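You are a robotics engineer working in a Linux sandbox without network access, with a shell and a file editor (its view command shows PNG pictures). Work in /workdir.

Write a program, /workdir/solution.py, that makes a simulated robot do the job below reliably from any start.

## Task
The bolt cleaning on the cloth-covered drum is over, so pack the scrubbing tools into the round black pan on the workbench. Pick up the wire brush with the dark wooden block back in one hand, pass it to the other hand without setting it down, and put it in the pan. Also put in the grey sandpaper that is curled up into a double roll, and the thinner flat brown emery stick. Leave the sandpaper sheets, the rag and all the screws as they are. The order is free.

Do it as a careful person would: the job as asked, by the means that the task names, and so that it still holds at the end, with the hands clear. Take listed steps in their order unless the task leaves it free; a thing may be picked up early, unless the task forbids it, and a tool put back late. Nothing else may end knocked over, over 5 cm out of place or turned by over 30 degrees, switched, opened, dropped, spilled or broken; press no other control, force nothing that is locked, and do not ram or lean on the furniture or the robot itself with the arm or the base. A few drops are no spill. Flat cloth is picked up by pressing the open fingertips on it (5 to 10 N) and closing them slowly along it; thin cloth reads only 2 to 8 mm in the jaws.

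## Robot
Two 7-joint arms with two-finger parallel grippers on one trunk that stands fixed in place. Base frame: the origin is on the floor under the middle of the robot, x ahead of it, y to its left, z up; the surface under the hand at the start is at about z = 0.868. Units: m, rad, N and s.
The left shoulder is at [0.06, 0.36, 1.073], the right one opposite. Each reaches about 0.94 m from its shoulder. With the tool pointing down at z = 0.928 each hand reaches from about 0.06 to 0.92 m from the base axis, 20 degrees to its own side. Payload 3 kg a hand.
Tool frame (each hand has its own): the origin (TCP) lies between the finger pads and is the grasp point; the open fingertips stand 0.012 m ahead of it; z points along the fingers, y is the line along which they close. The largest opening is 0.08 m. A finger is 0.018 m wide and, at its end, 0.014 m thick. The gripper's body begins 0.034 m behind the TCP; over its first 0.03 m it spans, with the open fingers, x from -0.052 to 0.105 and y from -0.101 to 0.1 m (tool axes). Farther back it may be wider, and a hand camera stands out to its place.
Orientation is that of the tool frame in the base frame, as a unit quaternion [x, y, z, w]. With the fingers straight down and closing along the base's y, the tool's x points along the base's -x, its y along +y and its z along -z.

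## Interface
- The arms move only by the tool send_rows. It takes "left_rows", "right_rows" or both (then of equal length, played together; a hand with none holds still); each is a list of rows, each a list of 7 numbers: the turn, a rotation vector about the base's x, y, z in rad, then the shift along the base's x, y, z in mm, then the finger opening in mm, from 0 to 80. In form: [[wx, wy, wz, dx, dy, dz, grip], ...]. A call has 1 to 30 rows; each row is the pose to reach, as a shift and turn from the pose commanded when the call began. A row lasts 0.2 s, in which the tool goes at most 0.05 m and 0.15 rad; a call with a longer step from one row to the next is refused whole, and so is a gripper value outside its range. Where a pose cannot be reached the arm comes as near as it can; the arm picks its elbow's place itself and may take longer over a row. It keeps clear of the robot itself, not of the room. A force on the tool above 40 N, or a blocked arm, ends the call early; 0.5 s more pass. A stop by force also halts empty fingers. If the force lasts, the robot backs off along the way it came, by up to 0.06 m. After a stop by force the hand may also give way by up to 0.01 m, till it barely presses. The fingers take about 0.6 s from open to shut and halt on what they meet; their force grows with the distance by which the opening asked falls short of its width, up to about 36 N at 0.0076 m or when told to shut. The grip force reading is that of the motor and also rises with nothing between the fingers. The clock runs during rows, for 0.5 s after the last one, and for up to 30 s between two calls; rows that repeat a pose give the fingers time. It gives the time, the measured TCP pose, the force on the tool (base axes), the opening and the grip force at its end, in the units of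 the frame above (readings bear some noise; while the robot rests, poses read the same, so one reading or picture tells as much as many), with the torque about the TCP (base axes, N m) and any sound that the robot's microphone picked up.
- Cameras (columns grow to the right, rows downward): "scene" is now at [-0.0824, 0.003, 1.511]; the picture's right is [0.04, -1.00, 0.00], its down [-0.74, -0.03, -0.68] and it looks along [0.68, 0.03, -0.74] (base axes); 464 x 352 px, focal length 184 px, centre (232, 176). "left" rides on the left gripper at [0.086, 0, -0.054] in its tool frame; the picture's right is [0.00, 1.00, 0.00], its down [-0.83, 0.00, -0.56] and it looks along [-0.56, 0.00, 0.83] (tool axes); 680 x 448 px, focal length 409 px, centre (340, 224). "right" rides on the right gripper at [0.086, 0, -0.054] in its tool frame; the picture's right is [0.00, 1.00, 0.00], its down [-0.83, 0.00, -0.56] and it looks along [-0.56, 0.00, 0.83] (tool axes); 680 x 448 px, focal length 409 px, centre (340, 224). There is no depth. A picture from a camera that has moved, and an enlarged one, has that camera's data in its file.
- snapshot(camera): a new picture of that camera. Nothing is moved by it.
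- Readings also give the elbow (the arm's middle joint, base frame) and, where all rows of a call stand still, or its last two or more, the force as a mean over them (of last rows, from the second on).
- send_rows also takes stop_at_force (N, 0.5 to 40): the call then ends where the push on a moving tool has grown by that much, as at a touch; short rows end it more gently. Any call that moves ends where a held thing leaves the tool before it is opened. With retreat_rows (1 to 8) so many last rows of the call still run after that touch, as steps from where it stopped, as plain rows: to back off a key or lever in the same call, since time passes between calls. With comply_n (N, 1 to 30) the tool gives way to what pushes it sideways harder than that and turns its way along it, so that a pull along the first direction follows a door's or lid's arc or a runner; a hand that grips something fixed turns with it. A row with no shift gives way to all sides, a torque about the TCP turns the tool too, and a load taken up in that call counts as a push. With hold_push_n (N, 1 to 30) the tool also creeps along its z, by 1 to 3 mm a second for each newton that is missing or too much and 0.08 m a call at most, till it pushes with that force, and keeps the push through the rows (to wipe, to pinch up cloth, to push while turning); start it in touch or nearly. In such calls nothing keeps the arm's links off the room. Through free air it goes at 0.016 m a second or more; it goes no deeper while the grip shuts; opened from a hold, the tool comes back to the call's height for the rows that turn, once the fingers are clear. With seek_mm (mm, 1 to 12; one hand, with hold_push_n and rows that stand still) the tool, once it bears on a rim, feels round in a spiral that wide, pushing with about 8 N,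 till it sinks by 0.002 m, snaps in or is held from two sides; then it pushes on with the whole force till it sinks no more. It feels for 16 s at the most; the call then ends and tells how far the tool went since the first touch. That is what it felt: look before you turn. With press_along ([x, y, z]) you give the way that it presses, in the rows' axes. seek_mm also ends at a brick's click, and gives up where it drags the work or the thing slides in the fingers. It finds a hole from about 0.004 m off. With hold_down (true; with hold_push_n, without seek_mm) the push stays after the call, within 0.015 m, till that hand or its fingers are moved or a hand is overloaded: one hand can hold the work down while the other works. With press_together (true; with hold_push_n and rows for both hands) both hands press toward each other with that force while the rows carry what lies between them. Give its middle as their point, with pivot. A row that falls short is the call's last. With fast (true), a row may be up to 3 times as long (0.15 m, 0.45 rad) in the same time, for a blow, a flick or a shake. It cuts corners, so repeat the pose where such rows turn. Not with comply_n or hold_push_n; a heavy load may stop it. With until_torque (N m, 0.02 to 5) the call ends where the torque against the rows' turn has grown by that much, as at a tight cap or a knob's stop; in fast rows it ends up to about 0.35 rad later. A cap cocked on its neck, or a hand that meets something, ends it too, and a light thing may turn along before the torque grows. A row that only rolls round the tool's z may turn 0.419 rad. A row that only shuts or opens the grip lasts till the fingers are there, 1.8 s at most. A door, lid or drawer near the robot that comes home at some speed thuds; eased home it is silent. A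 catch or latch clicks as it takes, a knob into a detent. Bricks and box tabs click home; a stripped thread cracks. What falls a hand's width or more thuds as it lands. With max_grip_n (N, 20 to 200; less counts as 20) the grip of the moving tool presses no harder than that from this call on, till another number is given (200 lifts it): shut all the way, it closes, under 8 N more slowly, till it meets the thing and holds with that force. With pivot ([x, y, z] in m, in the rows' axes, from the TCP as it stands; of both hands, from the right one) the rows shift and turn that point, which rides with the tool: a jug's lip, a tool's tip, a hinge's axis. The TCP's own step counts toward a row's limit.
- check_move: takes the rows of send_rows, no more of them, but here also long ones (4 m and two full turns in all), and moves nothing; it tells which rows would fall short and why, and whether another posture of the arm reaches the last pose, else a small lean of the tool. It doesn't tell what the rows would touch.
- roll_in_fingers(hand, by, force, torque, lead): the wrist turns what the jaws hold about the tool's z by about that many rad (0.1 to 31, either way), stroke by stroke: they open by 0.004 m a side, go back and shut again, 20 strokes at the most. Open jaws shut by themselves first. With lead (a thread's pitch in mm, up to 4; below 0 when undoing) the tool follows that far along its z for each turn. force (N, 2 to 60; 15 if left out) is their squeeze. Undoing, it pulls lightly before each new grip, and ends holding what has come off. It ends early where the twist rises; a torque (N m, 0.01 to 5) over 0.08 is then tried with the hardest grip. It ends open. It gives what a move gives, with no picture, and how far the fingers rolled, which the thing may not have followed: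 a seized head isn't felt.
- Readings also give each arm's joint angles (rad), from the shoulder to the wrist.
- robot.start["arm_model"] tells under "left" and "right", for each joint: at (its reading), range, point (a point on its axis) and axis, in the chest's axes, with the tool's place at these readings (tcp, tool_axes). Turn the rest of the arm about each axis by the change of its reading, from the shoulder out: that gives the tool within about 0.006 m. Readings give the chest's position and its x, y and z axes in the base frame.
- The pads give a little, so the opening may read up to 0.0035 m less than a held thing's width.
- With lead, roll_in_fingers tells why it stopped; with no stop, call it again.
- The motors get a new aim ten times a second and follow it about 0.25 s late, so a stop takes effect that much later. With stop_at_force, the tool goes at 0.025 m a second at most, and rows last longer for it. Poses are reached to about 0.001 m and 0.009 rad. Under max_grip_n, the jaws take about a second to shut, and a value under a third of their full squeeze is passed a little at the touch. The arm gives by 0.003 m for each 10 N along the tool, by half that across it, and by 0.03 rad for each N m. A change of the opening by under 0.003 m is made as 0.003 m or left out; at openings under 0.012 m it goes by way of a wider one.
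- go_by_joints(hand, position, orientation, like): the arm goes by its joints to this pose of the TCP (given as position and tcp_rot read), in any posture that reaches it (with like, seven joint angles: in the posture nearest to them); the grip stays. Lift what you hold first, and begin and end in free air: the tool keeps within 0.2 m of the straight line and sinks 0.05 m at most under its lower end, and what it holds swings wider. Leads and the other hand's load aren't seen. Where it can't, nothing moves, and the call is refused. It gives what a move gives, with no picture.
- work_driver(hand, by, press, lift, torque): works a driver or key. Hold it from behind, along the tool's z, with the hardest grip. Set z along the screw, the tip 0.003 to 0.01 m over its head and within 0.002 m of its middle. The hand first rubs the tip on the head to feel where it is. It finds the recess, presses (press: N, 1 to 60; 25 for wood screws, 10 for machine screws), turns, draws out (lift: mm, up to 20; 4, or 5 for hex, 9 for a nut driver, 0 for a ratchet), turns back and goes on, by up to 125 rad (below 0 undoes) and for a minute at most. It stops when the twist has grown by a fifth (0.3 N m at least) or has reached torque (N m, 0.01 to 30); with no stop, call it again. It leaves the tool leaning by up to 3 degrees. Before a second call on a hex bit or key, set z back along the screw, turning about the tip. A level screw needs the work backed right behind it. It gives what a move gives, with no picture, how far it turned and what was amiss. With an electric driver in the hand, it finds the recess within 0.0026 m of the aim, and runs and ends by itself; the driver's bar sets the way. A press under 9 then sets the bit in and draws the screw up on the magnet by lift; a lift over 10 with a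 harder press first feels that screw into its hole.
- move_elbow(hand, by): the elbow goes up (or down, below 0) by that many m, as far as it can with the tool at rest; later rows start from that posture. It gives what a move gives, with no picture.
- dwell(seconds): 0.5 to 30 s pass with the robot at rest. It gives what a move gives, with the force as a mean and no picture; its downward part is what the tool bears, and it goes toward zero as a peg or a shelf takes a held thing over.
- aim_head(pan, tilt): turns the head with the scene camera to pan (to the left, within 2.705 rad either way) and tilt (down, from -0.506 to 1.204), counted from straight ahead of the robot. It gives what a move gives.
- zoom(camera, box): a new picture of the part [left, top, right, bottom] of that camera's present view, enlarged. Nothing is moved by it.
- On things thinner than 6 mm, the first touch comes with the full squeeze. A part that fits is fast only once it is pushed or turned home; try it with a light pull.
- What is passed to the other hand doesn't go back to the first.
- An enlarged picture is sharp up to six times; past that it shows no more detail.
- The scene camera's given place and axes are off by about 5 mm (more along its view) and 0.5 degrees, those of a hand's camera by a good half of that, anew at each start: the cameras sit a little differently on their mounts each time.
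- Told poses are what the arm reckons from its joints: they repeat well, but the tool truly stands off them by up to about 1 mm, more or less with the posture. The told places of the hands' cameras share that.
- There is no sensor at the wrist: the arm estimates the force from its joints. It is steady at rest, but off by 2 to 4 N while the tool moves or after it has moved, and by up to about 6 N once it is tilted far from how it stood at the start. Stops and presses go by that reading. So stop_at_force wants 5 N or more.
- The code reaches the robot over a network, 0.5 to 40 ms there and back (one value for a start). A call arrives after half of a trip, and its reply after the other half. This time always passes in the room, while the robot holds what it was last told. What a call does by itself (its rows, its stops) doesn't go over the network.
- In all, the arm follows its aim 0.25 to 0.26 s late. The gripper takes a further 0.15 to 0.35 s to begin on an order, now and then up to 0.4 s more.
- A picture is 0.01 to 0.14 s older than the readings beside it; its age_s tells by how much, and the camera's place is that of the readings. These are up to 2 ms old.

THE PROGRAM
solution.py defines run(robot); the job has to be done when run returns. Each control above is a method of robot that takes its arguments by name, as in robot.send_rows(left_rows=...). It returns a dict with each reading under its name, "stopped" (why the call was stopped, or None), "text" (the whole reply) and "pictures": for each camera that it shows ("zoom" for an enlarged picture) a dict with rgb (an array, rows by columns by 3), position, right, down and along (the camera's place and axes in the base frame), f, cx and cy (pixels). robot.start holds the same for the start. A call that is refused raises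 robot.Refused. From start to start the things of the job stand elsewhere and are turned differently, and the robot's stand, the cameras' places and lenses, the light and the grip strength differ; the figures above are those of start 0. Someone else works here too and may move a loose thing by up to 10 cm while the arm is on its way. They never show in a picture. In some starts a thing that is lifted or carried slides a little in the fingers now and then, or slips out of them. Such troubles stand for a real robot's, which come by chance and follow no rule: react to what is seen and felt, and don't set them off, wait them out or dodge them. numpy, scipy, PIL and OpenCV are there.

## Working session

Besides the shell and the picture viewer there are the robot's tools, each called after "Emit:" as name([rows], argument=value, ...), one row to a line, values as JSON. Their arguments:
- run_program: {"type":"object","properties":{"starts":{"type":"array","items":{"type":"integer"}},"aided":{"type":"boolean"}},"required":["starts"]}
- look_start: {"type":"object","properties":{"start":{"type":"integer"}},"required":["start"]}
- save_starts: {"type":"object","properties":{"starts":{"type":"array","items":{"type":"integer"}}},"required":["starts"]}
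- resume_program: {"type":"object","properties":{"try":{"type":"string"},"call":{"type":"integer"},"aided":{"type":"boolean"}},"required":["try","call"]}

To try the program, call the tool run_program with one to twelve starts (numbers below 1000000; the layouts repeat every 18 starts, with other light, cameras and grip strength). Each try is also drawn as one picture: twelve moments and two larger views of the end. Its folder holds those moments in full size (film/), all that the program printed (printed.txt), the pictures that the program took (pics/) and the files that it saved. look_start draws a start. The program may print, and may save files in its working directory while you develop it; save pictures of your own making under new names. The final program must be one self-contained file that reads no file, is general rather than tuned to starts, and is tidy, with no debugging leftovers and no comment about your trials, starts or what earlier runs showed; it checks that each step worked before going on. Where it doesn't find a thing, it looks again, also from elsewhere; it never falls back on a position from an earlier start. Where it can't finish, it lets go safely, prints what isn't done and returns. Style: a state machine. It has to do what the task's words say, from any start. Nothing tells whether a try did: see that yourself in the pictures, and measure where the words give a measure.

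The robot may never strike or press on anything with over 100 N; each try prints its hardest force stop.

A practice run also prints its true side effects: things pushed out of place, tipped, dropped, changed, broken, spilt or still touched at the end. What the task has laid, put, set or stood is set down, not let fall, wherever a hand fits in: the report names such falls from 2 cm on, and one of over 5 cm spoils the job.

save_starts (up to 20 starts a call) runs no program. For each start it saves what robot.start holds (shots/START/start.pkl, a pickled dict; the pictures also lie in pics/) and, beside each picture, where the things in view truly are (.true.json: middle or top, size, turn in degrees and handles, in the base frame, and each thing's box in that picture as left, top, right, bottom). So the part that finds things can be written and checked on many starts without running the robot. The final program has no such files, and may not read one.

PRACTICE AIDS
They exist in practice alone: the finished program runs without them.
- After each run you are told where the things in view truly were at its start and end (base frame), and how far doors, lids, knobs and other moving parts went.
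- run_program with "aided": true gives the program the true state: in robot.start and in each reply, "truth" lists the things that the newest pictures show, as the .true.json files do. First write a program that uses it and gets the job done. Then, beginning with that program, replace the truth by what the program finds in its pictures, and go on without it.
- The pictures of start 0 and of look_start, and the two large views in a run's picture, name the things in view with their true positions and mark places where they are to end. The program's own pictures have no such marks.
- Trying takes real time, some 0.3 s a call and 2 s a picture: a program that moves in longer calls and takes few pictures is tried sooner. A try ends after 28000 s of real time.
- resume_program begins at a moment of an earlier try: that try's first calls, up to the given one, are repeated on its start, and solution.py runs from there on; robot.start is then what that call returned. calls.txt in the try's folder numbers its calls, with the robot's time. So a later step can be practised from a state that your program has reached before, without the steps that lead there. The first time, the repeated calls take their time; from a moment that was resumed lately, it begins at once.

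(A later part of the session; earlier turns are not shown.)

```bash
cd /workdir && cat dev/p3_plan.py
```

```text
# ---------------------------------------------------------------- planning

TRAVEL_Z = BENCH_Z + 0.115
LANE_HALF_WIDTH = 0.034
TIP_CLEARANCE = 0.0038
LEAST_TIP_CLEARANCE = 0.0014
BRUSH_GRIP_DEPTH = 0.011
PASS_Z = BENCH_Z + 0.195
PASS_SPACING = 0.028
NUDGE_RUN_UP = 0.004


@dataclass(frozen=True, eq=False)
class Hold:
    """A thing in a hand; pose is the thing's in the tool frame, with its z towards the palm."""
    kind: Kind
    hand: str
    pose: np.ndarray
    bristles: Bristles

    @property
    def pitch(self):
        return np.arctan2(self.pose[0, 2], -self.pose[2, 2])

    @property
    def along(self):
        """Where the fingers are along the thing's own x."""
        return np.linalg.inv(self.pose)[0, 3]

    @property
    def sign(self):
        """1 if the thing's own x points to the camera's side, else -1."""
        return np.sign(self.pose[0, 0])


@dataclass(frozen=True, eq=False)
class Grasp:
    """The open fingers of a leaning hand stop by headroom above pose, and sink on once they are narrowed."""
    pose: np.ndarray
    opening: float
    headroom: float
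    hold: Hold
    cost: float


@dataclass(frozen=True, eq=False)
class Placing:
    """The tool's pose where the thing, or the hand before it, meets the pan."""
    pose: np.ndarray
    floor_gap: float
    cost: float


@dataclass(frozen=True, eq=False)
class Nudge:
    """A level push with the fingertips, by shift from the tool's pose."""
    hand: str
    pose: np.ndarray
    opening: float
    shift: np.ndarray
    cost: float


class Scene:
    """Where the pan and the things at rest were last seen."""

    def __init__(self):
        self.spots = {}

    @property
    def pan(self):
        return self.spots[PAN].xy

    def in_pan(self, kind):
        return (kind in self.spots and PAN in self.spots and self.spots[kind].base < PAN_RIM_Z
                and np.linalg.norm(self.spots[kind].xy - self.pan) < PAN_FLOOR_RADIUS)

    def contents(self):
        return [self.spots[kind] for kind in KINDS if self.in_pan(kind)]

    def update(self, found):
        """Take in new spots; what lies in the pan has moved with it."""
        for spot in self.contents() if PAN in found else ():
            self.spots[spot.kind] = replace(spot, xy=spot.xy + found[PAN].xy - self.pan)
        self.spots.update(found)
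        for spot in self.contents():
            self.spots[spot.kind] = replace(spot, base=PAN_FLOOR_Z)

    def heights(self, points, margin, without=None):
        """The top of whatever is known to be under the points, each thing grown by margin."""
        radius = np.linalg.norm(points[..., :2] - self.pan, axis=-1)
        top = np.interp(radius + margin, [PAN_FLOOR_RADIUS, PAN_RIM_RADIUS - 0.002],
                        [PAN_FLOOR_Z, PAN_RIM_Z])
        top[radius - margin > PAN_RIM_RADIUS] = BENCH_Z
        for spot in self.spots.values():
            if spot.kind not in (PAN, without):
                x, y = np.moveaxis(spot.local(points), -1, 0)
                for x0, x1, y0, y1 in footprint(spot.kind, spot.bristles):
                    over = (x > x0 - margin) & (x < x1 + margin) & (y > y0 - margin) & (y < y1 + margin)
                    top[over] = np.maximum(top[over], spot.base + spot.kind.height)
        return top

    def clearance(self, points, margin, without=None):
        """How far the nearest of each set of points stays above whatever is under it."""
        return (points[..., 2] - self.heights(points, margin, without)).min(axis=-1)

    def lane_yaw(self):
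        """The direction in which the things are to lie in the pan."""
        for spot in self.contents():
            return spot.yaw
        nearest = min(HANDS, key=lambda hand: np.linalg.norm(self.pan - SHOULDER[hand][:2]))
        return azimuth(nearest, self.pan)


def underside(hold):
    """Points on the held thing's lower face, in the tool frame."""
    faces = [lattice(np.linspace(x0, x1, 7), [y0, (y0 + y1) / 2, y1], [-hold.kind.height / 2])
             for x0, x1, y0, y1 in footprint(hold.kind, hold.bristles)]
    return transform(hold.pose, np.vstack(faces))


def carrying_pose(hold, pose):
    """The pose, raised as far as it takes for the hand and the held thing to pass over the pan's rim."""
    lacking = PAN_RIM_Z + 0.02 - lowest(transform(pose, underside(hold)))
    return raised(pose, max(lacking, TRAVEL_Z - pose[2, 3], 0))


def is_clear(hold, pose, scene):
    points = np.vstack([BODY_POINTS, on_fingers(FINGER_POINTS, hold.kind.width), underside(hold)])
    return scene.clearance(transform(pose, points), 0.003) > 0


def release_opening(kind):
    return kind.width + 0.010


def narrow_opening(kind):
    return kind.width + 0.007


def turning_cost(hand, starts, ends):
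    return np.abs(posture(hand, starts)[1] - posture(hand, ends)[1]) / 1.5


def plan_placing(hold, scene, start=None):
    """The pose that lays the held thing lowest in the pan, clear of the brush's lane.
    Without the pose from which the tool is to start, it is only a quick estimate.

    The hand is as wide as the pan, so it leans sideways, one end inside and one over the rim."""
    brush, quick = hold.kind is BRUSH, start is None
    if brush:
        across, rolls = np.arange(-0.021, 0.022, 0.007 if quick else 0.003), [0]
    else:
        across, rolls = np.arange(-0.06, 0.061, 0.012 if quick else 0.004), [-22, -16, -11, 0, 11, 16, 22]
    turns = [0, 180] if quick else [0, 180, -8, 8, 172, 188, *range(30, 180, 30), *range(210, 360, 30)]
    turn, v, slope, roll = combinations(np.radians(turns), across, np.radians([0, -7, 7]), np.radians(rolls))
    lane = scene.lane_yaw()
    rotation = tool_rotation(lane + turn, hold.pitch + slope, roll)
    middle = rotation @ hold.pose[:3, 3]
    xy = scene.pan + v[:, None] * heading(lane + turn + np.pi / 2) - middle[:, :2]
    poses = make_pose(np.column_stack([xy, np.zeros(len(xy))]), rotation)

    def touch_height(points, margin):
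        return -scene.clearance(points, margin, without=hold.kind)

    thing = transform(poses, underside(hold))
    fingers = transform(poses, on_fingers(FINGER_POINTS, release_opening(hold.kind)))
    body = transform(poses, BODY_POINTS)
    thing_z = touch_height(thing, 0.001)
    z = np.max([thing_z, touch_height(fingers, 0.003), touch_height(body, 0.005) + 0.003,
                CLUTTER_Z - 0.01 - lowest(body)], axis=0)
    floor_gap = z + lowest(thing) - PAN_FLOOR_Z
    fall = z + middle[:, 2] - PAN_FLOOR_Z - hold.kind.height / 2
    poses = raised(poses, z)

    cost = (fall / 0.004 + (z - thing_z) / 0.004 + excess(fall, 0.012, 0.003)
            + (touch_height(thing, 0.005) - thing_z) / 0.02 + (roll / 0.3) ** 2 + (slope / 0.2) ** 2
            + strain(hold.hand, at_height(poses, TRAVEL_Z)))
    if not brush and not scene.in_pan(BRUSH):
        offset = dot(thing[..., :2] - scene.pan, heading(lane + np.pi / 2))
        clear = np.maximum(offset.min(axis=-1), -offset.max(axis=-1))
        cost += np.maximum(LANE_HALF_WIDTH + 0.006 - clear, 0) / 0.003
    if not quick:
        cost += turning_cost(hold.hand, start, poses)
    cost[fall > 0.04] = np.inf
    best = np.argmin(cost)
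    return Placing(poses[best], floor_gap[best], cost[best])


def hold_of(kind, hand, sign, along, pitch, bristles):
    """The hold that results from shutting the fingers at a place along a thing's x."""
    rotation = tool_rotation(np.pi * (sign > 0), pitch)
    if kind is BRUSH:
        z = kind.height / 2 - BRUSH_GRIP_DEPTH
    else:
        clearance = max(TIP_CLEARANCE - 0.0045 * np.sin(pitch), LEAST_TIP_CLEARANCE)
        z = clearance - kind.height / 2 - (FINGERTIP_POINTS @ rotation[2]).min()
    return Hold(kind, hand, np.linalg.inv(make_pose([along, 0, z], rotation)), bristles)


def possible_holds(kind, hand, bristles, signs=(-1, 1)):
    """Holds that keep the fingers on the thing's full width, each with a cost."""
    if kind is not BRUSH:
        places, pitches = [-0.041, -0.03, -0.015, 0, 0.015, 0.03, 0.041], [0, 4, 8, 15, 22, 30, 38]
    elif bristles.side:
        places, pitches = [-0.06, -0.045, -0.03, -0.016, 0, 0.014], [-13, -7, 0, 8, 15, 22, 30]
    else:
        places, pitches = [-0.015, 0, 0.015], [-13, -7, 0, 8, 15, 22, 30]
    return [(hold_of(kind, hand, sign, along, pitch, bristles), (along / 0.03) ** 2 + (pitch / 0.35) ** 2)
            for sign, along, pitch in zip(*combinations(signs, places, np.radians(pitches)))]


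def plan_receiving(given, scene, cache):
    """The other hand's hold on the brush, from the opposite side, and its cost."""
    hand, options = OTHER[given.hand], [(None, np.inf)]
    for hold, cost in possible_holds(BRUSH, hand, Bristles(-given.bristles), signs=[given.sign]):
        if abs(hold.along - given.along) >= PASS_SPACING and hold.pitch >= -1e-6:
            options.append((hold, cost + rough_placing(hold, scene, cache).cost))
    return min(options, key=lambda option: option[1])


def rough_placing(hold, scene, cache):
    key = (hold.hand, hold.bristles.side, hold.sign * hold.bristles.side,
           round(hold.sign * hold.along, 4), round(hold.pitch, 3))
    if key not in cache:
        cache[key] = plan_placing(hold, scene)
    return cache[key]


def evasions(kind, in_pan):
    """Rows of a skew, a lean and a shift towards the raised side, by which the hand can clear
    a tall neighbour. The shutting fingers then bring a light thing into line."""
    if kind is BRUSH:
        return np.zeros((1, 3))
    if in_pan:
        return lattice(np.radians([0, -15, 15, -30, 30, -42, 42]), np.radians([-6, 6, -9, 9]),
                       np.arange(0, 0.026, 0.005))
    return np.vstack([lattice(np.radians([0, -12, 12, -25, 25, -40, 40, -52, 52]), np.radians([0, -4, 4]), [0]),
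                      lattice(np.radians([0, -12, 12]), np.radians([-8, 8]), np.arange(0.002, 0.024, 0.005))])


def grasp_options(spot, hand, scene, litter, failed):
    """Grasps that are in reach and clear of the other things, the cheapest first."""
    kind = spot.kind
    holds, hold_costs = zip(*possible_holds(kind, hand, spot.bristles))
    rows = evasions(kind, scene.in_pan(kind))
    index, row = combinations(np.arange(len(holds)), np.arange(len(rows)))
    skew, lean, shift = rows[row].T
    poses = (spot.pose @ make_pose(np.outer(shift * np.sign(lean), [0, 1, 0]), turn_about("x", lean))
             @ np.linalg.inv([hold.pose for hold in holds])[index])
    poses[:, :3, :3] = turn_about("z", skew) @ poses[:, :3, :3]
    spare = 0.024 if kind is BRUSH else np.where(shift > 0, 0.010, 0.016)
    openings = (kind.width + 2 * shift) / np.cos(skew) + FINGER_WIDTH * np.abs(np.tan(skew)) + spare

    def lacking_height(opening, clearance):
        return np.maximum(spot.base + clearance - lowest(transform(poses, on_fingers(FINGERTIP_POINTS, opening))), 0)

    poses = raised(poses, lacking_height(narrow_opening(kind), 0.0005))
    headroom = lacking_height(openings, LEAST_TIP_CLEARANCE)
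    fingers = transform(raised(poses, headroom), on_fingers(FINGER_POINTS, openings))
    body = transform(poses, BODY_POINTS)
    cost = (np.array(hold_costs)[index] + (skew / 0.2) ** 2 + (lean / 0.08) ** 2 + shift / 0.005
            + strain(hand, at_height(poses, TRAVEL_Z)) + excess(-lowest(body), -CLUTTER_Z - 0.008, 0.008)
            + np.clip(0.004 - scene.clearance(body, 0.008, kind), 0, 0.004) / 0.001
            + 3 * (scene.clearance(fingers, 0.006, kind) < -0.001))
    if kind is STICK:
        cost += np.maximum((poses[:, :2, 3] - spot.xy) @ unit(spot.xy), 0) / 0.015
    if litter is not None and kind is not BRUSH:
        cost += 12 * litter(transform(poses, on_fingers(FINGERTIP_POINTS, openings)))
    for grasp in failed:
        unlike = np.sum(((poses - grasp.pose)[:, :3] / [0.7, 0.7, 0.7, 0.02]) ** 2, axis=1)
        cost += 5 / (1 + unlike[:, 3]) + 5 * (grasp.hold.hand == hand) / (1 + unlike.sum(axis=1))
    blocked = ((scene.clearance(body, 0.003, kind) < (-0.002 if scene.in_pan(kind) else 0.002))
               | (scene.clearance(fingers, 0.001, kind) < -0.001))
    cost[blocked | (openings > MAX_OPENING) | (lowest(body) < spot.base + kind.height + 0.001)] = np.inf
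    return (Grasp(poses[i], openings[i], headroom[i], holds[index[i]], cost[i]) for i in np.argsort(cost)
            if np.isfinite(cost[i]))


def plan_grasp(spot, scene, hands, to_pass, litter=None, failed=()):
    """The cheapest grasp from which the thing can go on into the pan, or None.

    It shuns what litter reports under the fingertips, and grasps like those that failed."""
    best, cache = None, {}
    for hand in hands:
        for grasp in grasp_options(spot, hand, scene, litter, failed):
            if best is not None and grasp.cost > best.cost:
                break
            if to_pass:
                onward = plan_receiving(grasp.hold, scene, cache)[1]
            else:
                placing = rough_placing(grasp.hold, scene, cache)
                onward = placing.cost + turning_cost(hand, grasp.pose, placing.pose)
            if np.isfinite(onward) and (best is None or grasp.cost + onward < best.cost):
                best = replace(grasp, cost=grasp.cost + onward)
    return best


def crowding(spot, scene):
    """How far a rod is from where the pan leaves the hand room to take it: near its middle or well outside."""
    x, y = np.abs(spot.local(scene.pan))
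    if scene.in_pan(spot.kind):
        return abs(y - 0.014) + max(x - 0.03, 0)
    return max(PAN_RIM_RADIUS + 0.06 - np.hypot(x + spot.kind.length / 2, 0.6 * y), 0)


def plan_push(spot, scene, hand, behind, shift):
    """The best way for a hand to push a rod by shift, with the fingertips set down at behind."""
    way = unit(shift)
    turn, pitch, lean, opening = combinations(np.radians([0, 90, 180, 270]), np.radians([-36, -20, 0, 8, 20, 36]),
                                              np.radians([0, -13, 13, -21, 21, -26, 26]), [0.002, MAX_OPENING])
    poses = make_pose([0, 0, 0], tool_rotation(np.arctan2(way[1], way[0]) + turn, pitch, lean))
    tips = transform(poses, on_fingers(FINGERTIP_POINTS, opening))
    low = tips[..., 2] < lowest(tips)[:, None] + 0.003
    middle = np.sum(tips[..., :2] * low[..., None], axis=1) / low.sum(axis=1)[:, None]
    lead = np.where(low, (tips[..., :2] - middle[:, None]) @ way, 0).max(axis=1)
    poses[:, :3, 3] = np.column_stack([behind - middle - np.outer(lead, way), spot.base + 0.0025 - lowest(tips)])
    fingers = on_fingers(FINGER_POINTS, opening)
    room = scene.clearance(transform(poses, fingers), 0.001)
    for part in np.linspace(0, 1, 5):
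        moved = shifted(poses, part * shift)
        room = np.min([room, scene.clearance(transform(moved, fingers), 0.002, spot.kind),
                       scene.clearance(transform(moved, BODY_POINTS), 0.004) - 0.002], axis=0)
    cost = (strain(hand, at_height(poses, TRAVEL_Z)) + (pitch / 0.4) ** 2 + (lean / 0.4) ** 2
            + excess(-lowest(transform(poses, BODY_POINTS)), -CLUTTER_Z, 0.01) + np.where(room < 0, np.inf, 0))
    best = np.argmin(cost)
    return Nudge(hand, poses[best], opening[best], shift, cost[best])


def plan_nudge(spot, scene):
    """The push that best frees a rod which lies too near the pan's wall to be taken, or None.

    Outside the pan it never goes towards the robot, where the bench ends."""
    kind, inside, nudges = spot.kind, scene.in_pan(spot.kind), []
    for quarter, length in zip(*combinations(range(4), np.arange(0.008, 0.1, 0.006))):
        way = heading(spot.yaw + quarter * np.pi / 2)
        after = replace(spot, xy=spot.xy + length * way)
        gain = crowding(spot, scene) - crowding(after, scene)
        axis = after.xy + np.outer(np.linspace(-0.5, 0.5, 7) * kind.length, heading(spot.yaw))
        radii = np.linalg.norm(axis - scene.pan, axis=-1)
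        fits = radii.max() < PAN_FLOOR_RADIUS if inside else radii.min() > PAN_FLOOR_RADIUS and way[0] > -0.3
        if fits and gain > 0.005:
            behind = spot.xy - way * ((kind.width if quarter % 2 else kind.length) / 2 + NUDGE_RUN_UP)
            for hand in HANDS:
                nudge = plan_push(spot, scene, hand, behind, way * (length + NUDGE_RUN_UP))
                nudges.append(replace(nudge, cost=nudge.cost + (length - 3 * gain) / 0.01))
    return min((nudge for nudge in nudges if np.isfinite(nudge.cost)), key=lambda nudge: nudge.cost, default=None)


@dataclass(frozen=True, eq=False)
class Meeting:
    """Where the brush is passed: the hands lie level and face each other, cameras towards the robot."""
    middle: np.ndarray
    yaw: np.ndarray

    def brush(self, hold, swing):
        rotation = (turn_about("z", self.yaw) @ turn_about("x", -SIDE[hold.hand] * swing)
                    @ turn_about("z", np.pi * (hold.sign > 0)))
        return make_pose(self.middle, rotation)

    def passing(self, hold):
        return self.brush(hold, np.pi / 2) @ np.linalg.inv(hold.pose)

    def showing(self, hold):
        """The holder's pose that turns the brush's side towards the watching hand."""
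        return self.brush(hold, 0) @ np.linalg.inv(hold.pose)

    def watching(self, hand):
        rotation = turn_about("z", self.yaw) @ turn_about("x", -SIDE[hand] * np.pi / 2) @ tool_rotation(0.0)
        return make_pose(self.middle, rotation) @ make_pose([0.05, 0, -0.19])


def plan_meeting(holds, wanted_xy):
    """The meeting nearest to wanted_xy that suits both arms, or None."""
    dx, dy, yaw = combinations(np.arange(-0.3, 0.01, 0.02), np.arange(-0.2, 0.21, 0.025),
                               np.radians(np.arange(-30, 31, 10)))
    middles = np.column_stack([wanted_xy[0] + dx, wanted_xy[1] + dy, np.full(len(dx), PASS_Z)])
    meetings = Meeting(middles, yaw)
    cost = (dx / 0.06) ** 2 + (dy / 0.04) ** 2 + (yaw / 0.3) ** 2
    for hand in HANDS:
        cost += strain(hand, meetings.watching(hand))
    for hold in holds:
        cost += strain(hold.hand, meetings.passing(hold)) + strain(hold.hand, meetings.showing(hold))
    best = np.argmin(cost)
    return Meeting(middles[best], yaw[best]) if np.isfinite(cost[best]) else None


def plan_view(hand, target, distance, yaw):
    """A pose whose camera looks down on target from about that distance and tool yaw, or None."""
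    turn, pitch, scale = combinations(np.radians(np.arange(-180, 180, 15)),
                                      np.radians([30, 22, 14, 5, -5, -15]), [1, 0.85, 1.2])
    rotation = tool_rotation(yaw + turn, pitch)
    lean = CAMERA_LEAN - 0.08
    to_target = CAMERA_PLACE + (distance * scale)[:, None] * np.array([-np.sin(lean), 0, np.cos(lean)])
    poses = make_pose(target - np.einsum("nij,nj->ni", rotation, to_target), rotation)
    cost = strain(hand, poses) + (turn / 0.7) ** 2 + ((lean - pitch) / 0.25) ** 2 + ((scale - 1) / 0.15) ** 2
    cost[poses[:, 2, 3] < TRAVEL_Z] = np.inf
    best = np.argmin(cost)
    return poses[best] if np.isfinite(cost[best]) else None
```

```bash
cd /workdir && cat dev/p4_arms.py dev/p5_job.py
```

```text
# ---------------------------------------------------------------- the arms

FAST, CAREFUL, SLOW, CREEP = 0.045, 0.025, 0.005, 0.002
TURN_PER_ROW = 0.13
ROWS_PER_CALL = 30


class Trouble(Exception):
    """A step did not go as planned."""


class OutOfReach(Trouble):
    """An arm could not follow its route."""


class Slipped(Trouble):
    """The held thing is no longer between the fingers."""


def swing_and_yaw(hand, pose):
    """A tool's lean from straight down, and its yaw, unwrapped within the last joint's range."""
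    z = pose[:3, 2]
    swing = unit(np.cross(-UP, z)) * np.arccos(np.clip(-z[2], -1, 1))
    x = Rotation.from_rotvec(-swing).apply(pose[:3, 0])
    expected = azimuth(hand, pose[:2, 3]) + SIDE[hand] * posture(hand, pose)[1]
    return swing, expected + wrap(np.arctan2(-x[1], -x[0]) - expected)


def steps_between(hand, start, end, stride):
    (swing0, yaw0), (swing1, yaw1) = swing_and_yaw(hand, start), swing_and_yaw(hand, end)
    shift = end[:3, 3] - start[:3, 3]
    turn = np.linalg.norm(swing1 - swing0) + abs(yaw1 - yaw0)
    count = int(np.ceil(max(np.linalg.norm(shift) / stride, turn / TURN_PER_ROW, 1e-3)))
    part = np.arange(1, count + 1) / count
    swings = Rotation.from_rotvec(swing0 + part[:, None] * (swing1 - swing0)).as_matrix()
    return list(make_pose(start[:3, 3] + part[:, None] * shift,
                          swings @ tool_rotation(yaw0 + part * (yaw1 - yaw0))))


class Arms:
    """Moves the hands to absolute poses and watches what they hold."""

    def __init__(self, robot):
        self.robot = robot
        self.reading = robot.start
        self.aim = {hand: self.pose(hand) for hand in HANDS}
        self.opening = dict.fromkeys(HANDS, MAX_OPENING)
        self.holds = {}

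    def pose(self, hand):
        rotation = Rotation.from_quat(self.reading[f"{hand}_tcp_rot"]).as_matrix()
        return make_pose(self.reading[f"{hand}_position"], rotation)

    def gap(self, hand):
        return self.reading[f"{hand}_finger_gap"]

    def grips(self, hand, kind):
        return kind.held_gap[0] < self.gap(hand) < kind.held_gap[1] and self.reading[f"{hand}_grip_force"] > 4

    def _row(self, hand, pose):
        aim = self.aim[hand]
        turn = Rotation.from_matrix(pose[:3, :3] @ aim[:3, :3].T).as_rotvec()
        return [float(value) for value in (*turn, *(pose[:3, 3] - aim[:3, 3]) * 1000, self.opening[hand] * 1000)]

    def _send(self, steps, **options):
        rows = {f"{hand}_rows": [self._row(hand, pose) for pose in poses] for hand, poses in steps.items()}
        self.reading = self.robot.send_rows(**rows, **options)
        stopped = self.reading["stopped"]
        for hand, poses in steps.items():
            reached = self.pose(hand)
            distance, angle = difference(reached, poses[-1])
            if stopped or distance > 0.005 or angle > 0.03:
                self.aim[hand] = reached
            else:
                self.aim[hand] = make_pose(0.7 * poses[-1][:3, 3] + 0.3 * reached[:3, 3], poses[-1][:3, :3])
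        for hand, hold in self.holds.items():
            if not self.grips(hand, hold.kind):
                raise Slipped(f"the {hold.kind.name} left the {hand} hand")
        return stopped

    def _follow(self, routes, stride, **options):
        steps = {hand: [pose for start, end in zip([self.aim[hand], *route], route)
                        for pose in steps_between(hand, start, end, stride)] for hand, route in routes.items()}
        count = max(len(poses) for poses in steps.values())
        for first in range(0, count, ROWS_PER_CALL):
            indices = range(first, min(first + ROWS_PER_CALL, count))
            stopped = self._send({hand: [poses[min(i, len(poses) - 1)] for i in indices]
                                  for hand, poses in steps.items()}, **options)
            if stopped:
                return stopped
        return None

    def _shortfall(self, routes, tolerance):
        """The first hand that is not at its route's end, or None."""
        for hand, route in routes.items():
            distance, angle = difference(self.pose(hand), route[-1])
            if distance > tolerance or angle > 10 * tolerance:
                return hand
        return None

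    def move(self, routes, stride=None, tolerance=0.008):
        """Take each hand of routes through its poses; raises Trouble if one does not get there."""
        stride = stride or (CAREFUL if self.holds else FAST)
        stopped = self._follow(routes, stride)
        if stopped:
            raise Trouble(stopped)
        hand = self._shortfall(routes, tolerance)
        if hand:
            raise OutOfReach(f"the {hand} hand fell short of its aim")

    def raise_elbow(self, hand):
        """Bring an elbow that has drifted sideways back up, where the arm has most room to move."""
        if elbow_swivel(hand, self.pose(hand), self.reading[f"{hand}_elbow"]) > 0.35:
            self.reading = self.robot.move_elbow(hand=hand, by=0.3)
            self.aim[hand] = self.pose(hand)

    def feel(self, hand, pose, force=5, stride=CREEP):
        """Go towards pose until something is touched; tells whether it was."""
        return bool(self._follow({hand: [pose]}, stride, stop_at_force=force))

    def route_over(self, hand, *poses):
        """A route through the poses that crosses above everything on the drum and the bench."""
        ends = (self.aim[hand], *poses)
        lifted = [at_height(pose, max(pose[2, 3], TRAVEL_Z)) for pose in ends]
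        return (lifted if self.aim[hand][2, 3] < TRAVEL_Z - 0.005 else lifted[1:]) + (
            [poses[-1]] if poses[-1][2, 3] < TRAVEL_Z - 1e-6 else [])

    def withdraw(self, hand):
        """Leave the work: straight up from a low pose, straight back from a level one."""
        aim = self.aim[hand]
        if aim[2, 3] < TRAVEL_Z - 0.005:
            self.move({hand: [at_height(aim, TRAVEL_Z)]}, CAREFUL, tolerance=0.03)
        elif abs(aim[2, 2]) < 0.3:
            self.move({hand: [backed_off(aim, 0.06)]}, CAREFUL, tolerance=0.06)

    def set_opening(self, hand, opening, **options):
        self.opening[hand] = min(opening, MAX_OPENING)
        self._send({hand: [self.aim[hand]]}, **options)

    def shut(self, hand, kind):
        """Shut the fingers; tells whether the thing is between them."""
        self.set_opening(hand, 0, max_grip_n=kind.squeeze)
        self._send({hand: [self.aim[hand]] * 2})
        return self.grips(hand, kind)

    def take_over(self, hold):
        """Shut one hand on what the other holds, and open that one if it worked; tells whether it did."""
        given = self.holds.pop(OTHER[hold.hand])
        if not self.shut(hold.hand, hold.kind):
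            self.holds[given.hand] = given
            return False
        self.holds[hold.hand] = hold
        self.set_opening(given.hand, MAX_OPENING)
        return True

    def release(self, hand, opening):
        self.holds.pop(hand, None)
        self.set_opening(hand, opening)


# ---------------------------------------------------------------- the job

TROUBLES_PER_HOLD = 3
TROUBLES_PER_THING = 10
TROUBLES_IN_ALL = 50
MAX_CORRECTIONS = 5
GRASPS_BEFORE_NUDGE = 2
HOVER_HEIGHT = 0.06
ANYWHERE_NEAR = np.inf
CLOTH_FOLLOWS = 0.4
SEARCH_PLACES = lattice([0.35, 0.55, 0.75, 0.95], [-0.12, -0.42, 0.18], [0])[:, :2]
DRAWS_TOWARDS_ROBOT = {STICK: (0.025, 0.055, -0.03, 0.0), ROLL: (0.0, 0.03, -0.03)}
HIGHEST_RELEASE = {STICK: 0.016, ROLL: 0.016, BRUSH: 0.028}


class State(Enum):
    SURVEY = auto()
    CHOOSE = auto()
    NUDGE = auto()
    APPROACH = auto()
    GRASP = auto()
    LIFT = auto()
    SHOW = auto()
    PASS = auto()
    CARRY = auto()
    FIND_PAN = auto()
    SET_DOWN = auto()
    INSPECT = auto()
    RECOVER = auto()
    PUT_BACK = auto()
    FINISH = auto()
    END = auto()


@dataclass
class Trip:
    """What is known about one thing's way from where it was grasped to the pan."""
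    origin: Spot
    meeting: Meeting = None
    placing: Placing = None
    pan_seen: bool = False
    troubles: int = 0


def parking_pose(hand):
    return make_pose([0.58, 0.52 * SIDE[hand], BENCH_Z + 0.29], tool_rotation(0.0))


def tool_yaw(hand, pose):
    return swing_and_yaw(hand, pose)[1]


class Job:
    """The state machine. Each state's method returns the next state or raises Trouble."""

    def __init__(self, robot):
        self.robot = robot
        self.arms = Arms(robot)
        self.eyes = Eyes(robot, self.arms)
        self.scene = Scene()
        self.view = None
        self.kind = None
        self.grasp = None
        self.trip = None
        self.receiver = None
        self.crossing = None
        self.last_places = {}
        self.failed_grasps = {kind: [] for kind in KINDS}
        self.packed = set()
        self.unconfirmed = set()
        self.troubles = Counter()

    def run(self):
        state = State.SURVEY
        while state is not State.END and sum(self.troubles.values()) < TROUBLES_IN_ALL:
            state = self.step(state)
        self.report()

    def step(self, state):
        handlers = {
            State.SURVEY: self.survey, State.CHOOSE: self.choose, State.NUDGE: self.nudge,
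            State.APPROACH: self.approach, State.GRASP: self.take, State.LIFT: self.lift,
            State.SHOW: self.show, State.PASS: self.pass_over, State.CARRY: self.carry,
            State.FIND_PAN: self.find_pan, State.SET_DOWN: self.set_down, State.INSPECT: self.inspect,
            State.RECOVER: self.recover, State.PUT_BACK: self.put_back, State.FINISH: self.finish,
        }
        try:
            return handlers[state]()
        except (Trouble, self.robot.Refused) as trouble:
            print(f"{state.name.lower()}: {trouble}")
            self.troubles[self.kind] += 1
            if self.arms.holds:
                self.trip.troubles += 1
            if state is State.GRASP or state is State.APPROACH and isinstance(trouble, OutOfReach):
                self.failed_grasps[self.kind].append(self.grasp)
            return State.RECOVER

    # ---- what the states share

    @property
    def hold(self):
        return next(iter(self.arms.holds.values()))

    def must_pass(self, kind):
        return kind is BRUSH and self.receiver is None

    def is_done(self, kind):
        """A thing that fell into the pan is still to be taken up and set down."""
        return kind in self.packed and self.scene.in_pan(kind)

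    def given_up(self, kind):
        return self.troubles[kind] >= TROUBLES_PER_THING

    def park(self, hand):
        if difference(self.arms.aim[hand], parking_pose(hand))[0] > 0.05:
            self.arms.move({hand: self.arms.route_over(hand, parking_pose(hand))}, FAST, ANYWHERE_NEAR)
            self.arms.raise_elbow(hand)

    def go(self, hand, *poses, tolerance=0.008):
        """Move one hand over the things, the other one out of its way first."""
        self.park(OTHER[hand])
        self.arms.move({hand: self.arms.route_over(hand, *poses)}, tolerance=tolerance)

    def look(self, hand, picture=None):
        """Update the scene from the hand's camera; returns what was seen."""
        self.view = self.eyes.view(hand, picture)
        found = self.eyes.find(self.view, {kind: self.scene.spots.get(kind) for kind in (PAN, self.kind)})
        self.scene.update(found)
        self.last_places.update({kind: spot.xy for kind, spot in found.items()})
        self.unconfirmed -= set(found)
        return set(found)

    def look_at(self, xy, distance, hand=None, yaw=None):
        """Look down on xy with the given hand, the one that holds something or else the nearer one."""
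        nearer_first = sorted(HANDS, key=lambda side: np.linalg.norm(xy - SHOULDER[side][:2]))
        for hand in [hand] if hand else list(self.arms.holds) or nearer_first:
            wanted_yaw = tool_yaw(hand, self.arms.aim[hand]) if yaw is None else yaw
            pose = plan_view(hand, np.array([*xy, CLOTH_Z]), distance, wanted_yaw)
            if pose is not None:
                if hand in self.arms.holds:
                    pose = carrying_pose(self.hold, pose)
                else:
                    self.arms.opening[hand] = MAX_OPENING
                self.go(hand, pose, tolerance=ANYWHERE_NEAR)
                return self.look(hand)
        return set()

    def search(self, kind):
        """Look around, outward from its last place or from among the other things; tells whether it was seen."""
        places = SEARCH_PLACES
        if self.last_places:
            last = self.last_places.get(kind, np.mean(list(self.last_places.values()), axis=0))
            ring = last + 0.13 * heading(np.radians([180, 0, -90, 90]))
            places = (last, *ring, *sorted(places, key=lambda xy: np.linalg.norm(xy - last)))
        return any(kind in self.look_at(xy, 0.36)
                   or kind in self.eyes.glimpses and kind in self.look_at(self.eyes.glimpses[kind], 0.32)
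                   for xy in places)

    def locate(self, kind):
        """Tells whether the thing's place is known, after a search if need be."""
        if self.given_up(kind):
            return False
        if kind in self.scene.spots or self.search(kind):
            return True
        self.troubles[kind] += TROUBLES_PER_THING // 2
        return False

    def expect(self, kind, seen):
        if kind not in seen:
            del self.scene.spots[kind]
            raise Trouble(f"the {kind.name} is not where it was seen")

    def plan_for(self, kind, litter=None):
        hands = [self.receiver] if kind is BRUSH and self.receiver else HANDS
        return plan_grasp(self.scene.spots[kind], self.scene, hands, self.must_pass(kind), litter,
                          self.failed_grasps[kind])

    def let_go(self, hold):
        """Open the fingers just clear of the thing, note where it should now lie, and rise."""
        pose = self.arms.pose(hold.hand) @ hold.pose
        self.arms.release(hold.hand, self.arms.gap(hold.hand) + 0.014)
        self.scene.update({hold.kind: spot_of(hold.kind, pose, bristles=hold.bristles)})
        self.last_places[hold.kind] = pose[:2, 3]
        self.unconfirmed.add(hold.kind)
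        self.arms.withdraw(hold.hand)

    # ---- the states

    def survey(self):
        for hand in HANDS:
            self.look(hand, self.robot.start["pictures"][hand])
        for kind in (PAN, *KINDS):
            self.locate(kind)
        return State.CHOOSE

    def choose(self):
        """Pick the next thing. The crossing is where the drum meets the bench, on the brush's way to the pan."""
        if not self.locate(PAN):
            return State.FINISH
        if self.crossing is None and BRUSH in self.scene.spots:
            self.crossing = 0.65 * self.scene.spots[BRUSH].xy + 0.35 * self.scene.pan
        for kind in KINDS:
            if not self.is_done(kind) and self.locate(kind):
                self.kind, self.grasp = kind, self.plan_for(kind)
                stuck = self.grasp is None or len(self.failed_grasps[kind]) >= GRASPS_BEFORE_NUDGE
                if stuck and kind is not BRUSH and plan_nudge(self.scene.spots[kind], self.scene) is not None:
                    return State.NUDGE
                if self.grasp is not None:
                    return State.APPROACH
        return State.FINISH

    def nudge(self):
        """Push a rod away from the pan's wall, and look where it has gone."""
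        kind = self.kind
        self.troubles[kind] += 1
        self.failed_grasps[kind].clear()
        self.expect(kind, self.look_at(self.scene.spots[kind].xy, 0.28))
        nudge = plan_nudge(self.scene.spots[kind], self.scene)
        if nudge is not None:
            hand = nudge.hand
            self.arms.set_opening(hand, nudge.opening)
            self.go(hand, raised(nudge.pose, HOVER_HEIGHT))
            if not self.arms.feel(hand, nudge.pose, force=6, stride=SLOW):
                self.arms.feel(hand, shifted(nudge.pose, nudge.shift), force=8, stride=SLOW)
                self.arms.move({hand: [shifted(self.arms.aim[hand], -NUDGE_RUN_UP * unit(nudge.shift))]})
            self.look_at(self.scene.spots[kind].xy + nudge.shift, 0.28, hand)
        return State.CHOOSE

    def approach(self):
        """Come down to the thing in stages, until two looks in a row agree on its place."""
        kind, hand = self.kind, self.grasp.hold.hand
        self.expect(kind, self.look_at(self.scene.spots[kind].xy, 0.26, hand, tool_yaw(hand, self.grasp.pose)))
        for _ in range(MAX_CORRECTIONS):
            before, grasp = self.scene.spots[kind], self.plan_for(kind, clutter(self.view))
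            if grasp is None:
                raise Trouble(f"there is no room to grasp the {kind.name}")
            self.grasp, hand = grasp, grasp.hold.hand
            self.arms.opening[hand] = grasp.opening
            self.go(hand, raised(grasp.pose, HOVER_HEIGHT))
            self.expect(kind, self.look(hand))
            now = self.scene.spots[kind]
            if now.is_near(before, 0.008, 0.1):
                now = replace(before, xy=now.xy, yaw=before.yaw + wrap(now.yaw - before.yaw, np.pi))
                self.grasp = replace(grasp, pose=now.pose @ np.linalg.inv(before.pose) @ grasp.pose)
                return State.GRASP
        raise Trouble(f"the {kind.name} does not stay in place")

    def take(self):
        """Sink round the thing and shut the fingers. If they are stopped early, it may lie on something."""
        kind, grasp, hand = self.kind, self.grasp, self.grasp.hold.hand
        if self.arms.feel(hand, raised(grasp.pose, grasp.headroom + 0.005), force=8, stride=SLOW):
            self.arms.move({hand: [raised(self.arms.aim[hand], 0.002)]})
        else:
            self.arms.feel(hand, raised(grasp.pose, grasp.headroom), force=8)
            if grasp.headroom > 0.001:
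                self.arms.set_opening(hand, narrow_opening(kind), max_grip_n=kind.squeeze)
                self.arms.feel(hand, grasp.pose, force=8, stride=CREEP / 2)
        if not self.arms.shut(hand, kind):
            raise Trouble(f"the fingers missed the {kind.name}")
        self.arms.holds[hand] = grasp.hold
        self.trip = Trip(self.scene.spots.pop(kind))
        self.packed.discard(kind)
        self.failed_grasps[kind].clear()
        return State.LIFT

    def lift(self):
        hold = self.hold
        if hold.kind is not BRUSH and lies_on_cloth(self.view, self.trip.origin):
            self.free_from_cloth(hold, self.view)
        else:
            self.arms.move({hold.hand: [raised(self.arms.aim[hold.hand], 0.03)]}, stride=2 * SLOW)
        self.arms.withdraw(hold.hand)
        return State.SHOW if hold.kind is BRUSH else State.CARRY

    def free_from_cloth(self, hold, view_before):
        """Grit catches in the cloth, so a rod is drawn lengthwise until it comes up alone."""
        origin, pose = self.trip.origin, self.arms.aim[hold.hand]
        view_before.hide(transform(origin.pose, held_solids(hold)[0]), margin=10)
        towards_robot = heading(origin.yaw) * -np.sign(heading(origin.yaw) @ origin.xy)
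        for draw in DRAWS_TOWARDS_ROBOT[hold.kind]:
            drawn = raised(shifted(pose, draw * towards_robot), 0.012)
            if draw == 0 or is_clear(hold, drawn, self.scene):
                low = at_height(self.arms.aim[hold.hand], min(self.arms.aim[hold.hand][2, 3], pose[2, 3] + 0.004))
                self.arms.move({hold.hand: [low, drawn]}, stride=SLOW)
                self.arms.move({hold.hand: [raised(drawn, 0.035)]}, stride=2 * SLOW)
                if cloth_change(view_before, self.eyes.view(hold.hand), origin.xy) < CLOTH_FOLLOWS:
                    return
                print(f"lift: the cloth moved with the {hold.kind.name}")

    def show(self):
        """Show the brush to the other hand's camera, to see how it lies in the fingers."""
        hold, trip, watcher = self.hold, self.trip, OTHER[self.hold.hand]
        if trip.meeting is None:
            holds = [hold, plan_receiving(hold, self.scene, {})[0] or hold] if self.must_pass(BRUSH) else [hold]
            trip.meeting = plan_meeting(holds, trip.origin.xy if self.crossing is None else self.crossing)
        if trip.meeting is None:
            raise Trouble("the hands cannot meet")
        self.arms.opening[watcher] = MAX_OPENING
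        self.arms.move({hold.hand: [trip.meeting.showing(hold)], watcher: [trip.meeting.watching(watcher)]},
                       tolerance=0.03)
        self.arms.holds[hold.hand] = self.eyes.measure_brush(hold)
        return State.PASS if self.must_pass(BRUSH) else State.CARRY

    def pass_over(self):
        """The other hand takes the brush from the opposite side, and the first one lets go."""
        given, meeting = self.hold, self.trip.meeting
        giver, receiver = given.hand, OTHER[given.hand]
        taken = plan_receiving(given, self.scene, {})[0]
        if taken is None:
            raise Trouble("the other hand finds no hold on the brush")
        pose = meeting.passing(taken)
        self.arms.move({giver: [meeting.passing(given)], receiver: [backed_off(pose, 0.10)]})
        self.arms.move({receiver: [backed_off(pose, 0.05)]})
        if self.arms.feel(receiver, pose, force=8, stride=SLOW):
            raise Trouble("the receiving hand met something")
        if not self.arms.take_over(taken):
            raise Trouble("the receiving hand missed the brush")
        self.receiver = receiver
        self.arms.move({giver: [backed_off(self.arms.aim[giver], 0.07), meeting.watching(giver)]}, tolerance=0.03)
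        return State.SHOW

    def carry(self):
        """Bring the thing, low over drum and bench, above its place, and see that the pan is under it."""
        hold, trip = self.hold, self.trip
        trip.placing = self.place_in_pan()
        above = carrying_pose(hold, trip.placing.pose)
        self.go(hold.hand, *self.turning_place(hold, above), above, tolerance=0.015)
        view = self.eyes.view(hold.hand)
        if pan_offset(view, self.scene.pan) > (0.016 if trip.pan_seen else 0.008):
            if trip.pan_seen:
                raise Trouble("the pan is not under the hand")
            return State.FIND_PAN
        if hold.kind is not BRUSH:
            self.arms.holds[hold.hand] = self.eyes.measure_rod(hold, view)
            if self.hold is not hold:
                trip.placing = self.place_in_pan()
        return State.SET_DOWN

    def place_in_pan(self):
        placing = plan_placing(self.hold, self.scene, self.arms.aim[self.hold.hand])
        if not np.isfinite(placing.cost):
            raise Trouble(f"there is no place in reach for the {self.kind.name}")
        return placing

    def turning_place(self, hold, above):
        """A waypoint over the crossing, if it is on the way and in reach: there the thing is already
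        turned as it is to lie, and from there it passes over the bench rather than the floor."""
        xy = self.arms.aim[hold.hand][:2, 3]
        if self.crossing is None or np.linalg.norm(xy - self.scene.pan) < np.linalg.norm(xy - self.crossing):
            return []
        pose = shifted(above, self.crossing - (above @ hold.pose)[:2, 3])
        return [pose] if strain(hold.hand, pose) < 2 else []

    def find_pan(self):
        """Look at the pan and what is in it from higher up."""
        if PAN not in self.look_at(self.scene.pan, 0.30) and not self.search(PAN):
            del self.scene.spots[PAN]
            return State.PUT_BACK
        self.trip.pan_seen = True
        return State.CARRY

    def set_down(self):
        hold, placing = self.hold, self.trip.placing
        above = carrying_pose(hold, placing.pose)
        self.arms.move({hold.hand: [above, raised(above, -0.015)]}, tolerance=0.015)
        if not self.arms.feel(hold.hand, raised(placing.pose, 0.008), force=6, stride=SLOW):
            last_height = -placing.floor_gap - 0.004 if hold.kind is BRUSH else 0.001
            self.arms.feel(hold.hand, raised(placing.pose, last_height))
        height = self.arms.pose(hold.hand)[2, 3] - placing.pose[2, 3] + placing.floor_gap
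        if height > max(HIGHEST_RELEASE[hold.kind], placing.floor_gap + 0.004):
            raise Trouble(f"the {hold.kind.name} was stopped {height:.3f} m above the pan's floor")
        self.packed.add(hold.kind)
        self.let_go(hold)
        return State.INSPECT

    def inspect(self):
        """See that the thing lies in the pan, from another side too if need be."""
        hand = min(HANDS, key=lambda side: np.linalg.norm(self.arms.aim[side][:2, 3] - self.scene.pan))
        yaw = tool_yaw(hand, self.arms.aim[hand])
        if not any(self.kind in self.look_at(self.scene.pan, distance, hand, yaw + turn)
                   for distance, turn in ((0.28, 0), (0.34, np.pi / 2))):
            self.search(self.kind)
        return State.CHOOSE

    def recover(self):
        """Free the hands from whatever they met and go on with what is still held."""
        for hand, hold in list(self.arms.holds.items()):
            if not self.arms.grips(hand, hold.kind):
                del self.arms.holds[hand]
                self.last_places[hold.kind] = self.arms.pose(hand)[:2, 3]
        for hand in HANDS:
            if hand not in self.arms.holds and self.arms.opening[hand] == 0:
                self.arms.set_opening(hand, max(self.kind.width, self.arms.gap(hand)) + 0.014)
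        for hand in sorted(HANDS, key=lambda side: side in self.arms.holds):
            self.arms.withdraw(hand)
            self.arms.raise_elbow(hand)
        if not self.arms.holds:
            return State.CHOOSE
        if self.trip.troubles >= TROUBLES_PER_HOLD or PAN not in self.scene.spots:
            return State.PUT_BACK
        return State.SHOW if self.kind is BRUSH else State.FIND_PAN

    def put_back(self):
        """Set the held thing down where it was taken from or, if that keeps failing, right below."""
        hold = self.hold
        turns = make_pose([0, 0, 0], turn_about("z", [0, np.pi]))
        poses = self.trip.origin.pose @ turns @ np.linalg.inv(hold.pose)
        pose = poses[np.argmin(strain(hold.hand, poses))]
        if self.trip.troubles < TROUBLES_PER_HOLD + 2:
            self.go(hold.hand, carrying_pose(hold, pose), tolerance=ANYWHERE_NEAR)
        self.arms.feel(hold.hand, at_height(self.arms.aim[hold.hand], pose[2, 3]), force=8, stride=SLOW)
        self.let_go(hold)
        return State.CHOOSE

    def finish(self):
        for hand in HANDS:
            self.park(hand)
        return State.END

    def report(self):
        for kind in KINDS:
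            if not self.scene.in_pan(kind):
                print(f"Not done: the {kind.name} is not in the pan.")
            elif kind not in self.packed:
                print(f"Not done: the {kind.name} fell into the pan and could not be taken up and set down.")
            elif kind in self.unconfirmed:
                print(f"Not confirmed: the {kind.name} was set down in the pan but not seen there.")
            else:
                print(f"The {kind.name} is in the pan.")
        if self.receiver is None:
            print("Not done: the wire brush was not passed to the other hand.")


def run(robot):
    Job(robot).run()
```

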